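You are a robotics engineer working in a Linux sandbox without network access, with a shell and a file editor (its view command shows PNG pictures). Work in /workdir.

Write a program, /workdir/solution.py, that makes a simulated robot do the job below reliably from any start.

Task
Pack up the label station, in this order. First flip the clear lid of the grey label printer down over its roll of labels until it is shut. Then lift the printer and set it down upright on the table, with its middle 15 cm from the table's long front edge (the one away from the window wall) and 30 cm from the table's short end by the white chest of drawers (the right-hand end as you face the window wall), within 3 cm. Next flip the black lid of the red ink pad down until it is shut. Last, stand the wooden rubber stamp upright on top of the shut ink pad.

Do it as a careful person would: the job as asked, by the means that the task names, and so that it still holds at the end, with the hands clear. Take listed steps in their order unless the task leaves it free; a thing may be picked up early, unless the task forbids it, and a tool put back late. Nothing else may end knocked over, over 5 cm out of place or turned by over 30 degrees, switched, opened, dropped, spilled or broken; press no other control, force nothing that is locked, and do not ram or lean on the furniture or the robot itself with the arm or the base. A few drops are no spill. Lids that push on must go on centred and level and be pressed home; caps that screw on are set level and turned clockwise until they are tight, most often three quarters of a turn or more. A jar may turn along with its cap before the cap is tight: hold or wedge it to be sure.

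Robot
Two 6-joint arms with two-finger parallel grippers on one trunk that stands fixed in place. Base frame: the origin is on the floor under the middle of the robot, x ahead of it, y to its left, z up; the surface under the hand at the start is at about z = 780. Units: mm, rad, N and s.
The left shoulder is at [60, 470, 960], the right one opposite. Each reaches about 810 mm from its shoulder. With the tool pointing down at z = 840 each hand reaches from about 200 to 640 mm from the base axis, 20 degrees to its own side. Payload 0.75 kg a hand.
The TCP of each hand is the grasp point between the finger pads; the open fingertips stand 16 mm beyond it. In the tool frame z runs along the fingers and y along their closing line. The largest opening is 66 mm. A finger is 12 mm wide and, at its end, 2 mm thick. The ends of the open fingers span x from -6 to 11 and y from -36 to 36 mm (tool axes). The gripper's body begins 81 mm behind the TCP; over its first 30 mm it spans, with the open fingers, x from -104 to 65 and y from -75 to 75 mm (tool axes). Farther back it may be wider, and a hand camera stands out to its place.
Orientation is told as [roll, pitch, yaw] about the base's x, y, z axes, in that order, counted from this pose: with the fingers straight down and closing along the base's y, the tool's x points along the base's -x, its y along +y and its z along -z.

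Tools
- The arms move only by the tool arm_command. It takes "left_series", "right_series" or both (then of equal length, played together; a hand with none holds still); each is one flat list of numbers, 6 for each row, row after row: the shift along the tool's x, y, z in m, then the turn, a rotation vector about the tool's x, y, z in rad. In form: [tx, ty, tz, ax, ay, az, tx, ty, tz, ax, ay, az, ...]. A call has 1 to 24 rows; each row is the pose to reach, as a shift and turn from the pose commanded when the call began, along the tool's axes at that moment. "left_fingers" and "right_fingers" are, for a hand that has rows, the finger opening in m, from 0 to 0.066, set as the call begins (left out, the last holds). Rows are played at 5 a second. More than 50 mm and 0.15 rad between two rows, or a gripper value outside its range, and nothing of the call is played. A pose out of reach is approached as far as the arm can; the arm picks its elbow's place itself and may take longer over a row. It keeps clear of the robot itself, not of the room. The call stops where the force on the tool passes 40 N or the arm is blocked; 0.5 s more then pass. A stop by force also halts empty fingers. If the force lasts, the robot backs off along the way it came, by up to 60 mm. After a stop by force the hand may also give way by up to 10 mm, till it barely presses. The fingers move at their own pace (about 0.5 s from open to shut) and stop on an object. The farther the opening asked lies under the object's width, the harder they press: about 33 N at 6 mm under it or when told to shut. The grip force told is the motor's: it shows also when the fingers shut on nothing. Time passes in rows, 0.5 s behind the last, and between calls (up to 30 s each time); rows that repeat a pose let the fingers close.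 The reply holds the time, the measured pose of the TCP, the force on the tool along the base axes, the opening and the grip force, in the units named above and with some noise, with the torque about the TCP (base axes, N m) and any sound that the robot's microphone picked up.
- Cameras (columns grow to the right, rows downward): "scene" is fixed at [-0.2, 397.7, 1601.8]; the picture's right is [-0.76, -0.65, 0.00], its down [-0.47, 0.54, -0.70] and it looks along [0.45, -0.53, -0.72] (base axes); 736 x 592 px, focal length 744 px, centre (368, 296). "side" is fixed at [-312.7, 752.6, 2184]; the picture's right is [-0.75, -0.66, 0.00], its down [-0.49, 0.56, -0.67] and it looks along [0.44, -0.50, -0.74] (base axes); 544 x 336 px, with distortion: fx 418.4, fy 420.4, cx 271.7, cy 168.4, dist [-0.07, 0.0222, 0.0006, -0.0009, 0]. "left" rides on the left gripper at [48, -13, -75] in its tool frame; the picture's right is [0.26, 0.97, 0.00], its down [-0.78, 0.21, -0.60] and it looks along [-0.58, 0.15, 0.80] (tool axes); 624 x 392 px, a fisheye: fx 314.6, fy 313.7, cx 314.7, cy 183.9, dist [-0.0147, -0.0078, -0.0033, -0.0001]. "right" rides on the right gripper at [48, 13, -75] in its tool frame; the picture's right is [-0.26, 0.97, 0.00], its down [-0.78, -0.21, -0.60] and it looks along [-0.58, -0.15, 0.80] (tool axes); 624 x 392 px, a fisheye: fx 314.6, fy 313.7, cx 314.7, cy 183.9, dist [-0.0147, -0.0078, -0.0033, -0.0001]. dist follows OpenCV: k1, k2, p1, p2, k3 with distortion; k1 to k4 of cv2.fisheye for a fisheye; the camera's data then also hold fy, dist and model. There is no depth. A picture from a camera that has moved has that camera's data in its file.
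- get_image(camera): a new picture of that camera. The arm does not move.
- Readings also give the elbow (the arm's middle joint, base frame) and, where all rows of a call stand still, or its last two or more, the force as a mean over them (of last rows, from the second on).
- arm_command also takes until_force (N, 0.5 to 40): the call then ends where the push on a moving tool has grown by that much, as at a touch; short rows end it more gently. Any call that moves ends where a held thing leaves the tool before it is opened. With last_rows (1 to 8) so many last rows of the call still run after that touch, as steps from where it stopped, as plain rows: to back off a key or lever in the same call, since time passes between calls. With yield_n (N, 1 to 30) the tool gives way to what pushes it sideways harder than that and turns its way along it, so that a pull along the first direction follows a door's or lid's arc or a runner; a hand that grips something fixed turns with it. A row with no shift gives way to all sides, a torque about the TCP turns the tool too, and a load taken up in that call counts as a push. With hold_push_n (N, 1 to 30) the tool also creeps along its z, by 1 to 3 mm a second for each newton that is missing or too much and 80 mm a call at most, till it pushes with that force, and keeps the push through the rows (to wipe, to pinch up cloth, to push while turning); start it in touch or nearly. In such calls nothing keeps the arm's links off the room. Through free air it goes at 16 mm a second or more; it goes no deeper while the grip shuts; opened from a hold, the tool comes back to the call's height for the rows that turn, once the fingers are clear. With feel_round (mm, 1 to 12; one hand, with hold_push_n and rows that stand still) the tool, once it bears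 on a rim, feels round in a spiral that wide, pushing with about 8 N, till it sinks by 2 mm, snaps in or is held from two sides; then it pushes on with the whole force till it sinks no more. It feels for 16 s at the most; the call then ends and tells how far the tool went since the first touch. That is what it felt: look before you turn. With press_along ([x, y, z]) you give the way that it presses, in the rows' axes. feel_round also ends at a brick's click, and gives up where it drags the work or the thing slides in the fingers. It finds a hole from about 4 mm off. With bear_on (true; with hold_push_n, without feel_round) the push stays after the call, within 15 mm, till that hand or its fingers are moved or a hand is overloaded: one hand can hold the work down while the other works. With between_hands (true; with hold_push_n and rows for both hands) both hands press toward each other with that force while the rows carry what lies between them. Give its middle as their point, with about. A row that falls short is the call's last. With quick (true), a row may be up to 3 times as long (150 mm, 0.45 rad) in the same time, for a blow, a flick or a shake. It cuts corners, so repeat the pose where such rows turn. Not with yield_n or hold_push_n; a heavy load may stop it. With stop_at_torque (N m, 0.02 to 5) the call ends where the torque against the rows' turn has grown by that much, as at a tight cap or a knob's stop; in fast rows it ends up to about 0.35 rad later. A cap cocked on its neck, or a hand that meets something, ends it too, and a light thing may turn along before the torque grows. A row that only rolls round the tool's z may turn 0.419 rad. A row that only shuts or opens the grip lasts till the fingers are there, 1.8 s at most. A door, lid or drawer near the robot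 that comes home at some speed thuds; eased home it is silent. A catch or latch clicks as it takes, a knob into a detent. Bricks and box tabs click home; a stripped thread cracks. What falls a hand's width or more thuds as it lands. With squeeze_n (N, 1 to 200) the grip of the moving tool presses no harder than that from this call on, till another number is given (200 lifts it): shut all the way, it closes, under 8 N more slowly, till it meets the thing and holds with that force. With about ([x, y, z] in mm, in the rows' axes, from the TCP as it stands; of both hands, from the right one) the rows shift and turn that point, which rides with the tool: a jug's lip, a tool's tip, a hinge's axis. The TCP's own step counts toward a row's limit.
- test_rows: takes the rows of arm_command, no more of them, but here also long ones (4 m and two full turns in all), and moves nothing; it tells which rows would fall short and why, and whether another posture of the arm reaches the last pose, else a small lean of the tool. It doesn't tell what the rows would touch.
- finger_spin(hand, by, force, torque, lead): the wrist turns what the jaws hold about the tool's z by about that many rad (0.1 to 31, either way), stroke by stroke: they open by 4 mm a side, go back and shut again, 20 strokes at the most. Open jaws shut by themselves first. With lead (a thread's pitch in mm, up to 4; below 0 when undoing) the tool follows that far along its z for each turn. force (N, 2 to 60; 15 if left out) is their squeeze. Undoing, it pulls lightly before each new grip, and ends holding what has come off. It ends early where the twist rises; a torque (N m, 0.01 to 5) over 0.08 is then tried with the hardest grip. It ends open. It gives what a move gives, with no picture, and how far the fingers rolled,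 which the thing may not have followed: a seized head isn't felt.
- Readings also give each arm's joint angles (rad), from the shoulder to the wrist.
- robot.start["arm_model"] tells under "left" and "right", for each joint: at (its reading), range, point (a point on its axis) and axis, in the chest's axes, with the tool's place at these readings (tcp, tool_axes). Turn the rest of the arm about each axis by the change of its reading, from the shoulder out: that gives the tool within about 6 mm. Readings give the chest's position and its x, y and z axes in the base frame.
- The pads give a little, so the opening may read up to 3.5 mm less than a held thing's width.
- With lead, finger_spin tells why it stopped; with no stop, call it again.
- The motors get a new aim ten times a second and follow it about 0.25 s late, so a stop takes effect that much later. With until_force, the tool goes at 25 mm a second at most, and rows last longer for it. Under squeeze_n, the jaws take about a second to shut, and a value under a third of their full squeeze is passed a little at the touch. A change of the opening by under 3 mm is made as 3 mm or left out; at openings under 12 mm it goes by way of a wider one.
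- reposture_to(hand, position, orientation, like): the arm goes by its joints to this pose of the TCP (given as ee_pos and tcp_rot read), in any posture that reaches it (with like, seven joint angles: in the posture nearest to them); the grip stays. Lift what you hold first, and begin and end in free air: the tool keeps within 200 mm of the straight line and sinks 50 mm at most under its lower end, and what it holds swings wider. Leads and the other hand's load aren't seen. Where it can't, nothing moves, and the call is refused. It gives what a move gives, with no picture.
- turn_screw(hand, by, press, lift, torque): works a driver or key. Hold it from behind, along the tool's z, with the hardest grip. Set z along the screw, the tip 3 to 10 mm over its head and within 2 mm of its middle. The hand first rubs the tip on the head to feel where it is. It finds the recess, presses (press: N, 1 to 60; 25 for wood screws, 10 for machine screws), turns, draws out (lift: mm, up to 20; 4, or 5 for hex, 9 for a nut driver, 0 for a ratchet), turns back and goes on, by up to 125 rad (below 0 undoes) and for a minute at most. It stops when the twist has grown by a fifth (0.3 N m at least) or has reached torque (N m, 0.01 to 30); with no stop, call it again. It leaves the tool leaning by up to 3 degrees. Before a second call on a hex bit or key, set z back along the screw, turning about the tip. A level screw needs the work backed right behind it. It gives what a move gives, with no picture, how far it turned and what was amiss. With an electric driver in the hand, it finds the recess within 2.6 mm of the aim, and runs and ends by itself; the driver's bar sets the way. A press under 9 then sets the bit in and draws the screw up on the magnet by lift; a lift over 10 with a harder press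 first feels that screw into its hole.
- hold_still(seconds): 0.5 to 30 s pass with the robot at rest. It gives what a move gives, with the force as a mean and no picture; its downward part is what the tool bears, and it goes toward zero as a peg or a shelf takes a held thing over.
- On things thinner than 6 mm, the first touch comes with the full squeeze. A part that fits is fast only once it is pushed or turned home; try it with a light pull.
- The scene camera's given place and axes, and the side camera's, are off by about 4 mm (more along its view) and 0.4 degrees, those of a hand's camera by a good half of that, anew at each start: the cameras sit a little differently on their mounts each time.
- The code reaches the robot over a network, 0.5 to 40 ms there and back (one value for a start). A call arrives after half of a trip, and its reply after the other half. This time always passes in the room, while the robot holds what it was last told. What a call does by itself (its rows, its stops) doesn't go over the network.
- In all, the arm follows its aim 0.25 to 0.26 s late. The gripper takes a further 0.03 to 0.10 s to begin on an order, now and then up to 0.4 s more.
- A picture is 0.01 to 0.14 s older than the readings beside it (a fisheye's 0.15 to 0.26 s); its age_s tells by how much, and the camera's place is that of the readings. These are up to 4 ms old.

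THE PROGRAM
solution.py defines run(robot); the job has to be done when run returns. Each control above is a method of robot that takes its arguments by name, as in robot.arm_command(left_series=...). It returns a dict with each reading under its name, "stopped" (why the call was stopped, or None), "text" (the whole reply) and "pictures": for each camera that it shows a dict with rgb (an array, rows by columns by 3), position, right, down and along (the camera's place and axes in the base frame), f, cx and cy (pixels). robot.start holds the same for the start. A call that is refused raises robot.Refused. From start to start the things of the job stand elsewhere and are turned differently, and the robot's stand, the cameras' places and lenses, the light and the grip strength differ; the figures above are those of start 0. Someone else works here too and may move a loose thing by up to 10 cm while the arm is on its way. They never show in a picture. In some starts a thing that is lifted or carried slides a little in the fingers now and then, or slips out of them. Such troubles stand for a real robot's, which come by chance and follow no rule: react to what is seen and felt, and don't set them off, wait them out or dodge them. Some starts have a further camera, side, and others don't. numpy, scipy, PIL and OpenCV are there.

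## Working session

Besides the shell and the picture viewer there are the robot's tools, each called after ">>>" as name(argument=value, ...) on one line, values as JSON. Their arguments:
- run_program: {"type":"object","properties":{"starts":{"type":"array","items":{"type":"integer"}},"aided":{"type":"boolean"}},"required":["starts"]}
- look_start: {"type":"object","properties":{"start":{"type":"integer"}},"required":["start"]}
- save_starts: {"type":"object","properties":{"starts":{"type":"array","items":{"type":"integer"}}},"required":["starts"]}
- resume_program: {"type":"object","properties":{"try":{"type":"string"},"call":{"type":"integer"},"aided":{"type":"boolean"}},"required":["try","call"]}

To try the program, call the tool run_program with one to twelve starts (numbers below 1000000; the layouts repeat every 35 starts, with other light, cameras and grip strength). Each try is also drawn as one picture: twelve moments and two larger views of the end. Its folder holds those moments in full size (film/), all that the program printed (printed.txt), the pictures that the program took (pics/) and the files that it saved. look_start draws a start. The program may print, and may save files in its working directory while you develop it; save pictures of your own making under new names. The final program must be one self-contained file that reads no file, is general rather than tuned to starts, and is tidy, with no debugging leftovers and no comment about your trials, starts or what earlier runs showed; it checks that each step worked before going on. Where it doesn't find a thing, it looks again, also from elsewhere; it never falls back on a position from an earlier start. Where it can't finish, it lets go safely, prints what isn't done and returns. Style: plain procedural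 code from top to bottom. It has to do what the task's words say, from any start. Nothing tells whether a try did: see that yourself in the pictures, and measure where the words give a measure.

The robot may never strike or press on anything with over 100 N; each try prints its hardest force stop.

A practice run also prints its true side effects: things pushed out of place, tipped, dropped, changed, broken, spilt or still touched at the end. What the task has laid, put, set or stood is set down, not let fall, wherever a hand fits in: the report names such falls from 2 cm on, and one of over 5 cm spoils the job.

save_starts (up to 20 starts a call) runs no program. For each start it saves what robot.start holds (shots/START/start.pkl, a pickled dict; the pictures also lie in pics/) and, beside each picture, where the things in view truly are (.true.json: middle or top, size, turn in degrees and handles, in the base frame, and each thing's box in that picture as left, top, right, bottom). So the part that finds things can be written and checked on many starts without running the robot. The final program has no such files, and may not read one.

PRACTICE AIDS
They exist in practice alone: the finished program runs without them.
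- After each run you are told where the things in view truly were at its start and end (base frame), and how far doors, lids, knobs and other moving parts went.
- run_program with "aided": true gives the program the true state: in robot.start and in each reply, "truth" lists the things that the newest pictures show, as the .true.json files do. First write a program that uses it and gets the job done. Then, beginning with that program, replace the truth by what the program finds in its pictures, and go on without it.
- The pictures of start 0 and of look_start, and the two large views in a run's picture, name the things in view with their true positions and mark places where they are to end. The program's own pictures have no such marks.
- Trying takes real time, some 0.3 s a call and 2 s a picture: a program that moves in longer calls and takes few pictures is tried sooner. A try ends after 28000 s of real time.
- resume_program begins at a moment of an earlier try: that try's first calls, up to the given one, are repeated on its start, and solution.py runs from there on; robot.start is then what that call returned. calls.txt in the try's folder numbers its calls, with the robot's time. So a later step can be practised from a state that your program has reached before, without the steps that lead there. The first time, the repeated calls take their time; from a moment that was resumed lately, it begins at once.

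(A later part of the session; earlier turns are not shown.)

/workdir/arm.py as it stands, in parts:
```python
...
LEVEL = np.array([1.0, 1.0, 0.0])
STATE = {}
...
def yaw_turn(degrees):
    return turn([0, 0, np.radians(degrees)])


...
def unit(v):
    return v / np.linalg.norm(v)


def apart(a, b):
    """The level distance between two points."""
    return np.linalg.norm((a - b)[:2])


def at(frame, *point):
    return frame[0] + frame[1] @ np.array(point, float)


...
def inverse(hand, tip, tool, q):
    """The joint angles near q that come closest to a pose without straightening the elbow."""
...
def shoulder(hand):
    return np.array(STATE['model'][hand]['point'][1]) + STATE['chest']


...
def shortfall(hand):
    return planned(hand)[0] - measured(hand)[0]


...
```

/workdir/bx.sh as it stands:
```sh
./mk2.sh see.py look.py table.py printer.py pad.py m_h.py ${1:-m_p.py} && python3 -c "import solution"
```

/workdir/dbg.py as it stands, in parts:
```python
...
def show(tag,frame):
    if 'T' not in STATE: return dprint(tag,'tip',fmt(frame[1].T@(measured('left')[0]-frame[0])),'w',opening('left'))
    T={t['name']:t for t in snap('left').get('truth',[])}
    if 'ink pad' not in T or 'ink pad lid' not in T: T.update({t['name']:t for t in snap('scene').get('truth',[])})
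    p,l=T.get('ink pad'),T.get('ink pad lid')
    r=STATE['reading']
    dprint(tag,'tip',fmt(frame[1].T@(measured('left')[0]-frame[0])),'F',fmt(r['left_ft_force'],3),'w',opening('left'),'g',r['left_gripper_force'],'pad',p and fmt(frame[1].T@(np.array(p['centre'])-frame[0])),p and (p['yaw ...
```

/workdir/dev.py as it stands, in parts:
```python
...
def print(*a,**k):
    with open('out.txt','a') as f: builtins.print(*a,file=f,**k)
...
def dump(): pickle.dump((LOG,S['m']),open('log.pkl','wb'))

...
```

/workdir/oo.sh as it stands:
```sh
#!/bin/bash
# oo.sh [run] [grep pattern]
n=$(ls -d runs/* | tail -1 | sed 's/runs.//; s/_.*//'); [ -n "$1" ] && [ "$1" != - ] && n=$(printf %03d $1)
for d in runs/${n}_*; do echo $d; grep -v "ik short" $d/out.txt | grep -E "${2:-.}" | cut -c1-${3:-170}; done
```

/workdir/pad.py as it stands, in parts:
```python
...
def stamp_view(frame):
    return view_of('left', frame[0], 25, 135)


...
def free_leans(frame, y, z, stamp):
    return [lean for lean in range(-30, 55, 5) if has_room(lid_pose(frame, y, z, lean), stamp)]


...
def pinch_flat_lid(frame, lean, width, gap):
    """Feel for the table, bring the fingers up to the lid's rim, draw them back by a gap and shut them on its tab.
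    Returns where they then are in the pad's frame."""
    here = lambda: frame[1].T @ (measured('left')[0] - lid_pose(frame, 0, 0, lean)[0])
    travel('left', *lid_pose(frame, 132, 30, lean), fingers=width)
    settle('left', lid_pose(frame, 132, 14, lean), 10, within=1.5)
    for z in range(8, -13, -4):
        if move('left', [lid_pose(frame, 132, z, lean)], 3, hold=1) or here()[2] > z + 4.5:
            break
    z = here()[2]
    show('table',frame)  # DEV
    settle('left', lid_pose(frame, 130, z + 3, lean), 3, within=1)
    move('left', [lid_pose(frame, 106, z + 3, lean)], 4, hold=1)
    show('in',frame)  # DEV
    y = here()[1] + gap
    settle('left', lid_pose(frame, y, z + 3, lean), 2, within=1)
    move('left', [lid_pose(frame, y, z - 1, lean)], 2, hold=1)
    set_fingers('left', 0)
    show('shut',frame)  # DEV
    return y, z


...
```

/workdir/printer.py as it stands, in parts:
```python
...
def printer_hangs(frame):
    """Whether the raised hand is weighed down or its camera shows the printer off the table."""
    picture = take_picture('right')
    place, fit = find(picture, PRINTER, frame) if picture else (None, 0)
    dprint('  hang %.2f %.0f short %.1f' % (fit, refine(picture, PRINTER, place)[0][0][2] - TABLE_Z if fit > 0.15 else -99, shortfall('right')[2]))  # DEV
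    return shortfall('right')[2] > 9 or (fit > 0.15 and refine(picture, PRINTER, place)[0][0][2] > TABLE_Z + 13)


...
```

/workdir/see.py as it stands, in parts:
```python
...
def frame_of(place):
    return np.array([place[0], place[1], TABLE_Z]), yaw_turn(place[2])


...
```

```bash
cd /workdir && ./oo.sh 106 '^rocked|hang|^leg' 200 | awk '/^leg/{l=$0; sub(/.* P /,"P ",l); sub(/ FL.*/,"",l)} /^rocked/{r=$0; sub(/ FL.*/,"",r)} /hang/{print l" => "r" "$0}' | sed 's/  */ /g' | cut -c1-110; grep -v mount runs/106_start5132/out.txt | grep -A22 -m1 '^leans' | cut -c1-130 | grep -v '^    ->' | sed 's/  */ /g'; grep -E '^(leans|tilt|fold|shut tip)|>>' runs/106_start5123/out.txt | cut -c1-110| sed 's/  */ /g'
```

```text
P 406 -216 820 yaw 0 tilt 0 => rocked P 405 -218 820 yaw 2 tilt 0 hang 0.61 2 short 4.6
P 429 -305 820 yaw 1 tilt 0 => rocked P 429 -305 820 yaw 1 tilt 0 hang 0.61 2 short 3.4
P 422 -247 820 yaw 0 tilt 0 => rocked P 422 -247 820 yaw 0 tilt 0 hang 0.64 2 short -3.7
P 363 -115 820 yaw 0 tilt 0 => rocked P 363 -115 820 yaw 0 tilt 0 hang 0.57 2 short 1.6
P 380 -206 820 yaw 0 tilt 0 => rocked P 382 -206 820 yaw 0 tilt 0 hang 0.57 2 short 0.6
P 460 -191 820 yaw 0 tilt 0 => rocked P 460 -192 820 yaw 1 tilt 0 hang 0.62 2 short 5.3
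P 472 -256 820 yaw 1 tilt 0 => rocked P 472 -256 820 yaw 1 tilt 0 hang 0.61 1 short 3.0
P 368 -302 820 yaw 0 tilt 0 => rocked P 368 -302 820 yaw 0 tilt 0 hang 0.61 3 short 4.9
P 345 -149 820 yaw 0 tilt 0 => rocked P 345 -149 820 yaw 0 tilt 0 hang 0.55 2 short -2.5
P 374 -249 820 yaw 0 tilt 0 => rocked P 375 -248 820 yaw 0 tilt 0 hang 0.57 1 short 1.2
P 379 -254 820 yaw 0 tilt 0 => rocked P 379 -254 820 yaw 0 tilt 0 hang 0.59 2 short 3.7
P 430 -306 820 yaw 0 tilt 0 => rocked P 432 -306 820 yaw 0 tilt 0 hang 0.61 1 short 1.6
leans 10 -15 35 0 0 0 16
table tip 0 129 9 F -4 4 17 w 62.9 g 0.1 pad -0 -6 7 (37.0, 0) lid 178.0
in tip -0 107 9 F -10 13 4 w 63.1 g 0.0 pad -1 -13 7 (36.0, 0) lid 178.0
shut tip -7 107 10 F -11 7 15 w 31.0 g 32.9 pad -3 -16 7 (40.0, 0) lid 178.0
table tip -0 130 -9 F -4 3 12 w 39.9 g 0.2 pad 5 -12 7 (56.0, 0) lid 178.0
 >> ['stopped in row 5 (left hand): the force on the tool passed its limit at 40 N (the readings are from after the stop); the co
in tip -2 128 -7 F -0 -7 4 w 39.9 g 0.0 pad 5 -12 7 (56.0, 0) lid 178.0
shut tip 1 130 -9 F -1 4 5 w 0.0 g 25.8 pad 5 -12 7 (56.0, 0) lid 178.0
up tip 1 131 122 F 1 -1 -10 w 43.7 g 0.0 pad 5 -12 7 (56.0, 0) lid 178.0
 t152 left pad q0.71 at 377 73 780 yaw 56 lean 0.0 lid 178/178 | true 380 68 yaw 56 tilt 0 zero -0.7 -1.0 -0.6 0.6
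 t152 scene stamp q0.55 at 309 246 780 yaw 175 lean 0.0 | true 319 234 yaw -4 tilt 0
 t156 left stamp q0.95 at 314 239 782 yaw 176 lean 0.2 | true 319 234 yaw -4 tilt 0 zero -0.7 -1.0 -0.6 0.6 3.1 4.5
leans 0 -15 40 0 0 0 16
table tip -1 129 7 F -2 4 26 w 63.1 g 1.4 pad -2 -6 7 (56.0, 0) lid 178.0
in tip -1 102 11 F -9 13 2 w 62.7 g 0.0 pad -4 -14 7 (55.0, 0) lid 178.0
shut tip 5 100 8 F 1 2 10 w 31.0 g 32.4 pad -3 -20 7 (54.0, 1) lid 178.0
table tip -1 129 -10 F -4 2 12 w 39.7 g 0.1 pad -5 -7 7 (51.0, 0) lid 178.0
 >> ['stopped in row 5 (left hand): the force on the tool passed its limit at 40 N (the readings are from after the stop); the co
in tip -2 129 -9 F 0 -5 7 w 39.9 g 0.1 pad -5 -7 7 (51.0, 0) lid 178.0
shut tip 1 132 -11 F -2 2 4 w 0.0 g 25.5 pad -5 -7 7 (51.0, 0) lid 178.0
up tip -1 133 122 F -1 -2 -10 w 44.1 g 0.0 pad -5 -7 7 (51.0, 0) lid 178.0
 >> ['heard: click']
leans 30 25 25 0 0 0 -16
shut tip -1 115 5 F 3 -6 8 w 30.0 g 30.0 pad 19 -15 7 (-132.0, 0) lid 177.9
shut tip 0 113 4 F 13 -15 6 w 29.8 g 30.2 pad 19 -13 7 (-160.0, 0) lid 178.0
 >> ['stopped in row 19 (left hand): the held thing left the tool; the commanded pose is now the measured one
tilt tip 5 89 88 F 0 0 1 w 13.7 g 0.0 pad 15 6 7 (-161.0, 0) lid 178.0
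fold tip 5 89 89 F 3 -4 -6 w 0.0 g 21.1 pad 15 6 7 (-161.0, 0) lid 178.0
leans 25 25 25 0 0 0 -16
shut tip -2 113 5 F -3 5 8 w 31.0 g 30.1 pad 10 -11 7 (-160.0, 0) lid 178.0
shut tip -0 114 5 F 15 -17 5 w 31.0 g 29.7 pad 8 -12 7 (-165.0, 0) lid 178.0
 >> ['stopped in row 9 (left hand): the held thing left the tool; the commanded pose is now the measured one'
tilt tip 2 33 136 F -4 4 -1 w 13.0 g 0.1 pad 10 -6 7 (-166.0, 0) lid 178.0
fold tip 3 33 136 F 0 -1 -5 w 0.0 g 23.6 pad 10 -6 7 (-166.0, 0) lid 178.0
leans 25 25 25 0 0 0 -16
shut tip 0 111 5 F 5 -4 4 w 31.2 g 30.5 pad 13 -12 7 (-163.0, 1) lid 178.0
shut tip -0 114 6 F 10 -9 4 w 31.2 g 30.6 pad 13 -8 7 (-163.0, 1) lid 178.0
tilt tip 2 31 138 F 17 -17 -2 w 31.9 g 3.0 pad 9 -27 37 (-165.0, 63) lid 178.0
fold tip 2 37 91 F 2 -2 7 w 31.0 g 26.5 pad 8 -15 7 (-164.0, 0) lid 90.3
 >> ['heard: thud']
```

```bash
cd /workdir && python3 - <<'E'
s=open('pad.py').read()
s=s.replace('''    z = here()[2]
    show('table',frame)''','''    z = here()[2] if here()[2] > -4 else 5.0  # lower than that, the fingers are beyond the table's edge
    show('table',frame)''')
open('pad.py','w').write(s)
s=open('printer.py').read()
s=s.replace("shortfall('right')[2] > 9","shortfall('right')[2] > 10")
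open('printer.py','w').write(s)
E
cat > q12.py <<'E'
exec(open('/workdir/vt.py').read())
for f in ('look.py','pad.py'): exec(open(f).read())
import collections
STATE['left']={}
rng=np.random.default_rng(0); C=collections.Counter(); cases=[]
for s in range(35):
    T=tr0(s); home=frame_of([*T['ink pad']['centre'][:2],T['ink pad']['yaw']]); st=frame_of([*T['rubber stamp']['centre'][:2],0]); tb=T['sorting table']['top']
    STATE['lid side'] = np.sign(home[1][:, 1] @ (home[0] - shoulder('left')))
    STATE['left']['q']=inverse('left',*stamp_view(st),np.array([0.892,0.223,1.281,-0.002,1.651,0.89]))
    for k in range(10):
        a=rng.uniform(0,2*np.pi); d=rng.uniform(70,100)*np.array([np.cos(a),np.sin(a),0])
        fr=(home[0]+d,home[1]@yaw_turn(rng.uniform(-10,10)))
        if fr[0][0]<tb[0]-416+35 or fr[0][0]>tb[0]-150 or apart(fr[0],st[0])<100 or apart(at(fr,0,80,0),st[0])<65: continue
        if free_leans(fr,132,0,st): C['ok']+=1; continue
        far=frame_of([0,2000,0])
        why='stamp' if free_leans(fr,132,0,far) else 'reach'
        STATE['lid side']*=-1; other=bool(free_leans(fr,132,0,st)); STATE['lid side']*=-1
        C[why,other]+=1; cases.append((s,fr,why))
print(C); pickle.dump(cases,open('noroom.pkl','wb'))
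print([(s,round(apart(at(f,0,132,0),shoulder('left'))),round(apart(f[0],shoulder('left'))),round(f[1][:,1]@unit((f[0]-shoulder('left'))*LEVEL),1)) for s,f,w in cases if w=='reach'])
E
time python3 q12.py
```

```text
Counter({'ok': 243, ('reach', False): 18, ('stamp', False): 4, ('reach', True): 1})
[(6, 686, 663, np.float64(0.1)), (6, 655, 614, np.float64(0.2)), (6, 681, 661, np.float64(0.1)), (6, 656, 623, np.float64(0.1)), (13, 756, 624, np.float64(1.0)), (13, 749, 623, np.float64(0.9)), (13, 749, 621, np.float64(1.0)), (19, 728, 611, np.float64(0.9)), (19, 727, 611, np.float64(0.9)), (23, 712, 649, np.float64(0.4)), (23, 650, 625, np.float64(0.1)), (23, 655, 611, np.float64(0.2)), (23, 687, 640, np.float64(0.3)), (23, 722, 645, np.float64(0.5)), (24, 589, 612, np.float64(-0.3)), (24, 607, 596, np.float64(-0.0)), (25, 672, 594, np.float64(0.5)), (29, 647, 591, np.float64(0.3)), (29, 661, 599, np.float64(0.4))]
real	0m7.532s
user	0m7.477s
sys	0m0.099s
```

```bash
cd /workdir && ls && cat final.sh b.sh && wc -l *.py
```

```text
an.py
an2.py
an3.py
arm.py
b.sh
bx.sh
cal1.py
cal2.py
cal3.py
carry.py
chk.py
crop.py
ctl.py
dbg.py
dev.py
e1.py
e10.py
e11.py
e12.py
e13.py
e14.py
e15.py
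e16.py
e17.py
e2.py
e3.py
e4.py
e5.py
e6.py
e7.py
e8.py
e9.py
err.py
ev1.py
ev2.py
ev3.py
final.py
final.sh
firstpad.pkl
fm.py
fm2.py
fm3.py
head.txt
kin.py
lay.py
lid.py
look.py
m_flat.py
m_h.py
m_j.py
m_j2.py
m_k.py
m_latch.py
m_p.py
m_rel.py
main.py
mk.sh
mk2.sh
mont.py
mv.py
noroom.pkl
o.sh
old
oo.sh
p.py
pad.py
padcases.pkl
padlooks.pkl
pics
plot.py
pm.py
pm2.py
printer.py
printer_dbg.py
q1.py
q10.py
q11.py
q12.py
q2.py
q3.py
q4.py
q5.py
q6.py
q7.py
q8.py
q9.py
reg.pkl
reg.py
rel.py
rp.py
runs
see.py
shots
solution.py
start0
t1.py
t10.py
t11.py
t12.py
t13.py
t14.py
t15.py
t16.py
t17.py
t18.py
t19.py
t2.py
t20.py
t21.py
t22.py
t3.py
t4.py
t5.py
t6.py
t7.py
t8.py
t9.py
tab.py
table.py
v
v0.pkl
v1.pkl
v2.pkl
v3.pkl
vt.py
#!/bin/bash
cd /workdir; cat head.txt arm.py see.py look.py table.py printer.py pad.py main.py | grep -v '# DEV$' > final.py
python3 -m pyflakes final.py 2>/dev/null; python3 -c "import final" && wc -l final.py
./mk2.sh see.py look.py table.py printer.py pad.py ${1:-main.py} && python3 -c "import solution"
     8 an.py
    14 an2.py
    20 an3.py
   282 arm.py
    22 cal1.py
    27 cal2.py
    33 cal3.py
   128 carry.py
    17 chk.py
    16 crop.py
    58 ctl.py
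    62 dbg.py
   144 dev.py
    17 e1.py
    10 e10.py
    18 e11.py
    13 e12.py
    13 e13.py
    13 e14.py
    25 e15.py
    21 e16.py
    21 e17.py
    18 e2.py
    19 e3.py
    18 e4.py
    13 e5.py
    12 e6.py
    18 e7.py
    16 e8.py
    14 e9.py
    31 err.py
    18 ev1.py
    20 ev2.py
    15 ev3.py
  1161 final.py
    34 fm.py
    38 fm2.py
    17 fm3.py
    29 kin.py
    12 lay.py
    12 lid.py
   128 look.py
    34 m_flat.py
     6 m_h.py
    27 m_j.py
    11 m_j2.py
     3 m_k.py
     6 m_latch.py
     4 m_p.py
    17 m_rel.py
    27 main.py
    18 mont.py
    10 mv.py
     1 p.py
   267 pad.py
    11 plot.py
    12 pm.py
    14 pm2.py
   187 printer.py
   135 printer_dbg.py
    12 q1.py
    17 q10.py
    11 q11.py
    20 q12.py
    12 q2.py
    14 q3.py
    15 q4.py
    18 q5.py
     7 q6.py
    14 q7.py
    22 q8.py
    15 q9.py
    42 reg.py
    11 rel.py
    16 rp.py
   267 see.py
  1288 solution.py
    13 t1.py
    36 t10.py
    19 t11.py
     7 t12.py
    21 t13.py
    13 t14.py
    16 t15.py
     8 t16.py
     9 t17.py
    11 t18.py
    15 t19.py
    21 t2.py
    14 t20.py
     7 t21.py
     9 t22.py
    11 t3.py
    28 t4.py
    38 t5.py
    54 t6.py
    39 t7.py
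    52 t8.py
    61 t9.py
    13 tab.py
    60 table.py
    32 vt.py
  5823 total
```

```bash
cd /workdir && ./final.sh && awk 'length>120' final.py; sed -n 1,420p final.py
```

```text
1184 final.py
"""Pack up the label station: shut the printer's lid, carry the printer to its place,
shut the ink pad's lid and stand the stamp on it. Lengths are in mm."""

import numpy as np
import cv2
from scipy.spatial.transform import Rotation

HANDS = ('left', 'right')
TABLE_Z = 780.0
UP = np.array([0.0, 0.0, 1.0])
LEVEL = np.array([1.0, 1.0, 0.0])
STATE = {}


class Unfinished(Exception):
    """A step cannot be completed."""


# ---------------------------------------------------------------- geometry
# A pose or frame is a pair (point, axes) in the base frame; a hand's point is between its fingertips.

def turn(vector):
    return Rotation.from_rotvec(vector).as_matrix()


def turn_between(a, b):
    return Rotation.from_matrix(b @ a.T).as_rotvec()


def yaw_turn(degrees):
    return turn([0, 0, np.radians(degrees)])


def azimuth(v):
    return np.degrees(np.arctan2(v[1], v[0]))


def heading(frame):
    return azimuth(frame[1][:, 0])


def unit(v):
    return v / np.linalg.norm(v)


def apart(a, b):
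    """The level distance between two points."""
    return np.linalg.norm((a - b)[:2])


def at(frame, *point):
    return frame[0] + frame[1] @ np.array(point, float)


def at_height(point, height):
    return np.array([point[0], point[1], TABLE_Z + height])


def aim(az, pitch):
    """Tool axes with the fingers toward az, pitched down by so many degrees, and closing level."""
    ahead, y, _ = yaw_turn(az).T
    z = ahead * np.cos(np.radians(pitch)) - UP * np.sin(np.radians(pitch))
    return np.c_[np.cross(y, z), y, z]


def between(a, b, step, swing=0.13):
    """Poses from a (left out) to b, at most step mm and swing rad apart."""
    w = turn_between(a[1], b[1])
    n = max(1, int(np.ceil(max(np.linalg.norm(b[0] - a[0]) / step, np.linalg.norm(w) / swing))))
    return [(a[0] + (b[0] - a[0]) * k / n, turn(w * k / n) @ a[1]) for k in range(1, n + 1)]


# ---------------------------------------------------------------- arm kinematics

JOINTS = [0, 1, 3, 4, 5, 6]
TOOL_DOWN = np.diag([-1.0, 1.0, -1.0])
TIP = 16.0
WRIST = 216.0
MOST_STRETCH = 595.0
STIFFNESS = np.array([150.0, 140.0, 240.0, 75.0, 80.0, 60.0])
ZERO_DOUBT = np.radians([1.4, 0.5, 0.5, 2.5, 2.5, 3.5])


def forward(hand, q):
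    """Fingertip point, tool axes, Jacobian at the fingertips and a point on each joint's axis."""
    m = STATE['model'][hand]
    R, t = np.eye(3), STATE['chest']
    points, axes = [], []
    for i, angle in zip(JOINTS, q):
        a, p = unit(np.array(m['axis'][i])), np.array(m['point'][i])
        points.append(R @ p + t)
        axes.append(R @ a)
        step = turn(a * (angle - m['at'][i]))
        t = t + R @ (p - step @ p)
        R = R @ step
    u, _, vt = np.linalg.svd(R @ np.array(m['tool_axes']).T)
    tool = u @ vt
    tip = R @ np.array(m['tcp']) + t + TIP * tool[:, 2]
    points, axes = np.array(points), np.array(axes)
    return tip, tool, np.vstack([np.cross(axes, tip - points).T / 1000, axes.T]), points


def inverse(hand, tip, tool, q):
    """The joint angles near q that come closest to a pose without straightening the elbow."""
    arm = shoulder_to_wrist(hand, tip, tool)
    tip = tip - unit(arm) * max(0, np.linalg.norm(arm) - MOST_STRETCH)
    low, high = np.array(STATE['model'][hand]['range'])[JOINTS].T
    weight = np.array([1, 1, 1, 0.3, 0.3, 0.3])
    for _ in range(80):
        p, R, J, _ = forward(hand, q)
        miss = np.r_[(tip - p) / 1000, turn_between(R, tool)] * weight
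        if np.abs(miss).max() < 2e-5:
            break
        J = J * weight[:, None]
        d = np.linalg.solve(J.T @ J + 1e-5 * np.eye(6), J.T @ miss)
        q = np.clip(q + d * min(1, 0.2 / np.abs(d).max()), low, high)
    return q


def shoulder(hand):
    return np.array(STATE['model'][hand]['point'][1]) + STATE['chest']


def shoulder_to_wrist(hand, tip, tool):
    return tip - WRIST * tool[:, 2] - shoulder(hand)


def stretch(hand, tip, tool):
    return np.linalg.norm(shoulder_to_wrist(hand, tip, tool))


def outward(hand, point):
    return azimuth(point - shoulder(hand))


def steepest(hand, tip, az, most=88, least=35, limit=540):
    """The steepest pitch toward az that reaches a point without stretching the arm too far."""
    return next((p for p in range(most, least, -1) if stretch(hand, tip, aim(az, p)) < limit), least)


# ---------------------------------------------------------------- moving the soft arms

def note(reply):
    """Keep the readings and the sounds of a reply."""
    if 'time' in reply:
        STATE['reading'] = reply
    STATE['heard'] += ' '.join(line for line in reply.get('text', '').split('\n') if line.startswith('heard'))
    return reply


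def read_joints(hand):
    return np.array(STATE['reading'][hand + '_joint angles'])[JOINTS]


def read_pose(hand):
    r = STATE['reading']
    tool = Rotation.from_euler('xyz', r[hand + '_tcp_rot']).as_matrix() @ TOOL_DOWN
    return np.array(r[hand + '_ee_pos']) + TIP * tool[:, 2], tool


def joints(hand):
    """The joint angles, corrected for what the hand's camera has shown of their zeros."""
    return read_joints(hand) + STATE[hand]['zero']


def measured(hand):
    return forward(hand, joints(hand))[:2]


def planned(hand):
    return forward(hand, STATE[hand]['q'])[:2]


def shortfall(hand):
    return planned(hand)[0] - measured(hand)[0]


def opening(hand):
    return STATE['reading'][hand + '_grip_width']


def restart_plan(hand):
    STATE[hand].update(command=read_pose(hand), q=joints(hand), way=np.zeros(6), load=np.zeros(3), trim=np.zeros(6))


def play(hand, rows, fingers):
    """Send commanded fingertip poses; returns why they were stopped, if they were."""
    for first in range(0, len(rows), 24):
        p, R = STATE[hand]['command']
        tcp = p - TIP * R[:, 2]
        call = {hand + '_series': [float(v) for t, T in rows[first:first + 24] for v in np.r_[
            R.T @ (t - TIP * T[:, 2] - tcp) / 1000, Rotation.from_matrix(R.T @ T).as_rotvec()]]}
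        if fingers is not None:
            call[hand + '_fingers'] = fingers / 1000
        reply = note(STATE['robot'].arm_command(**call))
        if reply['stopped'] or 'out of reach' in reply['text']:
            restart_plan(hand)
            return reply['stopped'] or 'out of reach'
        STATE[hand]['command'] = rows[first:first + 24][-1]
    return None


def command_for(hand, q, way):
    """The pose to command so that the joints come to rest at q despite sag, load and friction."""
    arm = STATE[hand]
    _, tool, J, points = forward(hand, q)
    lever = apart(points[4] + 100 * tool[:, 2], points[0])
    sag = np.array([0, 5.8e-5 * lever - 0.005, 0.0058, 0, 0, 0]) + J[:3].T @ arm['load'] / STIFFNESS
    friction = np.array([0.001, 3.7e-5 * lever, 0.0072, 0.002, 0.003, 0.003])
    return forward(hand, q - arm['zero'] - sag + friction * way - arm['trim'])[:2]


def by_turns(hand, before, q, way):
    """Commands that drive shoulder and elbow one after the other, the rising one first.
    Near full stretch their friction together would read as a force that stops the arm."""
    rising, sinking = (1, 2) if way[1] < 0 else (2, 1)
    stages = np.linspace(before, q, 2 + int(abs(q[1] - before[1]) / 0.014))
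    rise, sink = way.copy(), way.copy()
    rise[sinking], sink[rising] = -0.4, 0.4
    commands = []
    for a, b in zip(stages, stages[1:]):
        commands += [command_for(hand, np.where(np.arange(6) == sinking, a, b), rise)] * 2
        commands += [command_for(hand, b, sink)] * 2
    return commands


def move(hand, poses, step=40, push=0.0, fingers=None, hold=0):
    """Take the fingertips through poses, at step mm a row. push is the upward force expected on the hand."""
    arm = STATE[hand]
    line = [planned(hand)]
    for pose in poses:
        line += between(line[-1], pose, step)
    rows = [arm['command']]
    for pose, load in zip(line[1:], np.linspace(arm['load'], push * UP, len(line))[1:]):
        before, q = arm['q'], inverse(hand, *pose, arm['q'])
        way = np.clip(arm['way'] + (q - before) / 0.001, -1, 1)
        arm.update(q=q, way=way, load=load)
        strained = way[1] * way[2] < -0.5 and stretch(hand, *pose) > 568
        for command in by_turns(hand, before, q, way) if strained else [command_for(hand, q, way)]:
            rows += between(rows[-1], command, 45, 0.145)
    return play(hand, rows[1:] + rows[-1:] * hold, fingers)


def settle(hand, pose, step=20, push=0.0, fingers=None, within=1.5):
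    """Move to a pose and take out what the soft joints leave of the way."""
    stopped = move(hand, [pose], step, push, fingers, hold=1)
    for _ in range(3):
        if stopped or np.linalg.norm(shortfall(hand)) < within:
            break
        _, tool, J, _ = forward(hand, joints(hand))
        J = J * np.array([1, 1, 1, 0.15, 0.15, 0.15])[:, None]
        miss = np.r_[shortfall(hand) / 1000, 0.15 * turn_between(tool, planned(hand)[1])]
        STATE[hand]['trim'] -= 0.8 * np.linalg.solve(J.T @ J + 1e-4 * np.eye(6), J.T @ miss)
        stopped = move(hand, [pose], push=push, hold=1)
    return stopped


def set_fingers(hand, width):
    move(hand, [planned(hand)], push=STATE[hand]['load'][2], fingers=width, hold=4)


def travel(hand, tip, tool, fingers=None):
    """Go up, across above everything that stands on the work area and down to a pose, and come to rest there."""
    STATE[hand]['trim'] = np.zeros(6)
    for _ in range(3):
        here, held = planned(hand)
        top = STATE['clear height'] if apart(here, tip) > 60 else 0
        path = [(at_height(p, max(p[2] - TABLE_Z, top)), R) for p, R in ((here, held), (tip, tool))]
        if not move(hand, path + [(tip, tool)], fingers=fingers, hold=2):
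            return
    raise Unfinished(f'the {hand} arm is stopped on its way')


def begin(robot):
    STATE.update(robot=robot, reading=robot.start, heard='', model=robot.start['arm_model'],
                 chest=np.array(robot.start['chest position'], float))
    STATE['fixed cameras'] = [camera for camera in ('scene', 'side') if camera in robot.start['pictures']]
    STATE.update({'clear height': 220, 'free hands': HANDS})
    for hand in HANDS:
        STATE[hand] = {'zero': np.zeros(6), 'doubt': np.diag(ZERO_DOUBT ** 2), 'seen': [],
                       'mount': np.zeros(3), 'mount fit': 0.2}
        restart_plan(hand)


# ---------------------------------------------------------------- seeing

PATCH = 160
FINGER_OUTLINES = ([(218, 130), (236, 165), (206, 392), (0, 392), (0, 235), (90, 215)],
                   [(402, 84), (500, 98), (624, 132), (624, 392), (505, 392), (404, 125)])


def box(x, y, z):
    return np.array([[a, b, c] for a in x for b in y for c in z], float)


def rings(middle, *radii_and_heights):
    return np.array([[middle[0] + r * np.cos(a), middle[1] + r * np.sin(a), z]
                     for r, z in radii_and_heights for a in np.arange(16) * np.pi / 8])


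def pad_model(lid_angle):
    lid = (box((-54, 54), (-35.5, 37), (9.5, 15.5)) - PAD_HINGE) @ turn([-np.radians(lid_angle), 0, 0]).T + PAD_HINGE
    parts = [('black', box((-54, 54), (-34, 34), (1, 8))), ('red', box((-50, 50), (-31, 31), (11,))), ('black', lid)]
    if lid_angle == 0:
        return dict(name='ink pad', lid=0, mark=('black', (0, 0, 15), 30), reach=105, lean=None,
                    around=[('not black', box((-72, 72), (-52, 52), (0, 15)))], parts=parts[::2])
    return dict(name='ink pad', lid=lid_angle, mark=('red', (0, 0, 11), 20), reach=125, lean=1.5, yaw=1.5,
                around=[], parts=parts)


# A model lists convex coloured parts in the thing's own frame, whose origin is on the table;
# its mark is the colour, place and size of the spot by which it is first picked out;
# lean is how many degrees its lean may be misjudged, or None if its outline does not show it;
# yaw is how many degrees a fixed camera may misjudge its heading;
# least is the fit that will do for a lid whose face can mirror the table; otherwise is the model to try next.
PAD_HINGE = np.array([0.0, 37.0, 8.0])
FLAT = 178
PRINTER = dict(name='label printer', mark=('green', (-48, -40, 80), 8), reach=85, lean=1.5, yaw=1.5, around=[], parts=[
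    ('navy', box((-25.5, -10), (-24, 23.5), (76,))),
    ('green', rings((-48, -40), (10.5, 76), (10.5, 80.5))),
    ('red', box((-58.5, -36.5), (33.5, 46.5), (76, 83.5))),
    ('green', box((-20, -0.5), (-56, -35.5), (76, 86))),
    ('green', box((-22, -17), (-56, -35.5), (76, 100)))])
STAMP = dict(name='rubber stamp', mark=('orange', (0, 0, 35), 12), reach=75, lean=2.5, yaw=8,
             around=[('not orange', rings((0, 0), (42, 0), (42, 18), (24, 80)))], parts=[
    ('orange', box((-31, 31), (-14, 14), (4, 15))),
    ('orange', rings((0, 0), (8, 15), (6.5, 37.5))),
    ('orange', rings((0, 0), (6.5, 37.5), (14, 55), (15.5, 62), (13.5, 70), (6, 76), (1, 78)))])
PADS = {angle: pad_model(angle) for angle in (0, 45, 70, 85, 100, FLAT)}
SHUT_PAD = PADS[0]
LEANING_PAD = dict(PADS[70], lean=None, least=0.25)
OPEN_PAD = dict(PADS[100], expected=100, otherwise=LEANING_PAD)
ANY_PAD = dict(PADS[100], lean=None, least=0.25, otherwise=dict(LEANING_PAD, otherwise=SHUT_PAD))
PAD_HEIGHT = 15.0
STAMP_ON_PAD = dict(STAMP, name='stamp on the ink pad', mark=('orange', (0, 0, 35 + PAD_HEIGHT), 12),
                    around=[('black', rings((0, 0), (34, PAD_HEIGHT)))],
                    parts=[(colour, corners + PAD_HEIGHT * UP) for colour, corners in STAMP['parts']])


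def pixels(picture, points):
    """Where points of the base frame show in a picture."""
    d = (points - picture['position']) @ np.array([picture['right'], picture['down'], picture['along']]).T
    flat = d[..., :2] / np.maximum(d[..., 2:], 1e-3)
    r = np.linalg.norm(flat, axis=-1, keepdims=True) + 1e-9
    k = picture.get('dist')
    if picture.get('model') == 'fisheye':
        a = np.arctan(r)
        flat = flat * a / r * np.polyval(np.r_[k[::-1], 1], a * a)
    elif k is not None:
        flat = flat * np.polyval([k[4], k[1], k[0], 1], np.minimum(r * r, 2))
    return flat * [picture['f'], picture.get('fy', picture['f'])] + [picture['cx'], picture['cy']]


def sample(layer, where):
    where = np.clip(where, -10, 2000).astype(np.float32)
    return cv2.remap(layer, where[..., 0], where[..., 1], cv2.INTER_LINEAR)


def plane(xs, ys, z):
    return np.stack(np.broadcast_arrays(xs[:, None], ys[None, :], z), axis=-1)


def unhidden(picture, camera):
    """Ones where the picture is not covered by the robot's own arms or fingers."""
    mask = np.ones(picture['rgb'].shape[:2], np.float32)
    if camera in HANDS:
        mask[:] = np.hypot(*(np.indices(mask.shape) - np.array([picture['cy'], picture['cx']])[:, None, None])) < 315
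        for outline in FINGER_OUTLINES:
            outline = np.array(outline)
            cv2.fillPoly(mask, [outline if camera == 'right' else outline * [-1, 1] + [629, 0]], 0)
    return mask


def ramp(value, middle, width):
    return np.clip((value - middle) / width, -1, 1)


def read_colours(picture, camera):
    """Adds maps from -1 to 1 of how much each pixel has each colour, judged against the wood near it."""
    R, G, B = np.log(cv2.GaussianBlur(picture['rgb'].astype(np.float32), (0, 0), 0.7) + 6).transpose(2, 0, 1)
    tone = np.stack([R - G, R - B, (R + G + B) / 3], axis=-1)
    free = unhidden(picture, camera)
    table = pixels(picture, plane(np.arange(300, 620, 4.), np.arange(-520, 520, 4.), TABLE_Z))
    spots = sample(tone, table)[sample(free, table) > 0.99]
    spots = spots[(np.abs(spots[:, 0] - 0.05) < 0.2) & (np.abs(spots[:, 1] - 0.25) < 0.4) & (spots[:, 2] > 3.5)]
    if len(spots) < 50:
        return None
    usual = near = np.median(spots[spots[:, 1] >= np.percentile(spots[:, 1], 30)], axis=0)
    wide = lambda layer: cv2.blur(cv2.blur(layer, (61, 61)), (61, 61))
    for _ in range(2):
        redder, warmer, lighter = (tone - near).transpose(2, 0, 1)
        black = np.clip(-warmer / 0.28, -0.5, 1) - lighter / 0.8 - 1.1
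        wood = (free * (black < -0.2) * (np.abs(redder) < 0.11) * (np.abs(warmer + 0.05) < 0.23)).astype(np.float32)
        near = (wide(tone * wood[..., None]) + 0.02 * usual) / (wide(wood)[..., None] + 0.02)
    redder, warmer, lighter = (tone - near).transpose(2, 0, 1)
    black = np.clip(-warmer / 0.28, -0.5, 1) - lighter / 0.8 - 1.1
    red = ramp(redder, 0.5, 0.15)
    colours = {
        'red': red,
        'green': ramp(G - np.maximum(R, B), 0.15, 0.1),
        'orange': np.minimum.reduce([ramp(redder + warmer, 0.27, 0.12), ramp(warmer - redder, 0, 0.06), -red]),
        'black': np.minimum.reduce([ramp(black, 0, 0.3), ramp(warmer - redder, -0.48, 0.08), -red]),
        'navy': np.minimum.reduce([ramp(black, 0.4, 0.4), -ramp(redder, 0.1, 0.1), -ramp(G - B, 0.15, 0.1)])}
    colours['not black'] = -colours['black']
    colours['not orange'] = -colours['orange']
    return dict(picture, camera=camera, free=free, tone=tone,
                colours={c: (m * free).astype(np.float32) for c, m in colours.items()})


def close_up(picture, middle, reach):
    """The colour maps around a point, resampled as a plain pinhole camera would show them."""
    along = middle - picture['position']
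    right = unit(np.cross(picture['down'], along))
    axes = np.array([right, unit(np.cross(along, right)), unit(along)])
    f = PATCH / 2 * np.linalg.norm(along) / reach
    grid = (np.arange(PATCH) - PATCH / 2) / f
    where = pixels(picture, picture['position'] + plane(grid, grid, 1.0).swapaxes(0, 1) @ axes)
    layers = np.stack([np.zeros((PATCH, PATCH))] + [sample(m, where) for m in picture['colours'].values()], axis=-1)
    return dict(position=picture['position'], axes=axes, f=f, layers=layers.astype(np.float32).ravel(),
                labels={colour: k for k, colour in enumerate(picture['colours'], 1)},
```

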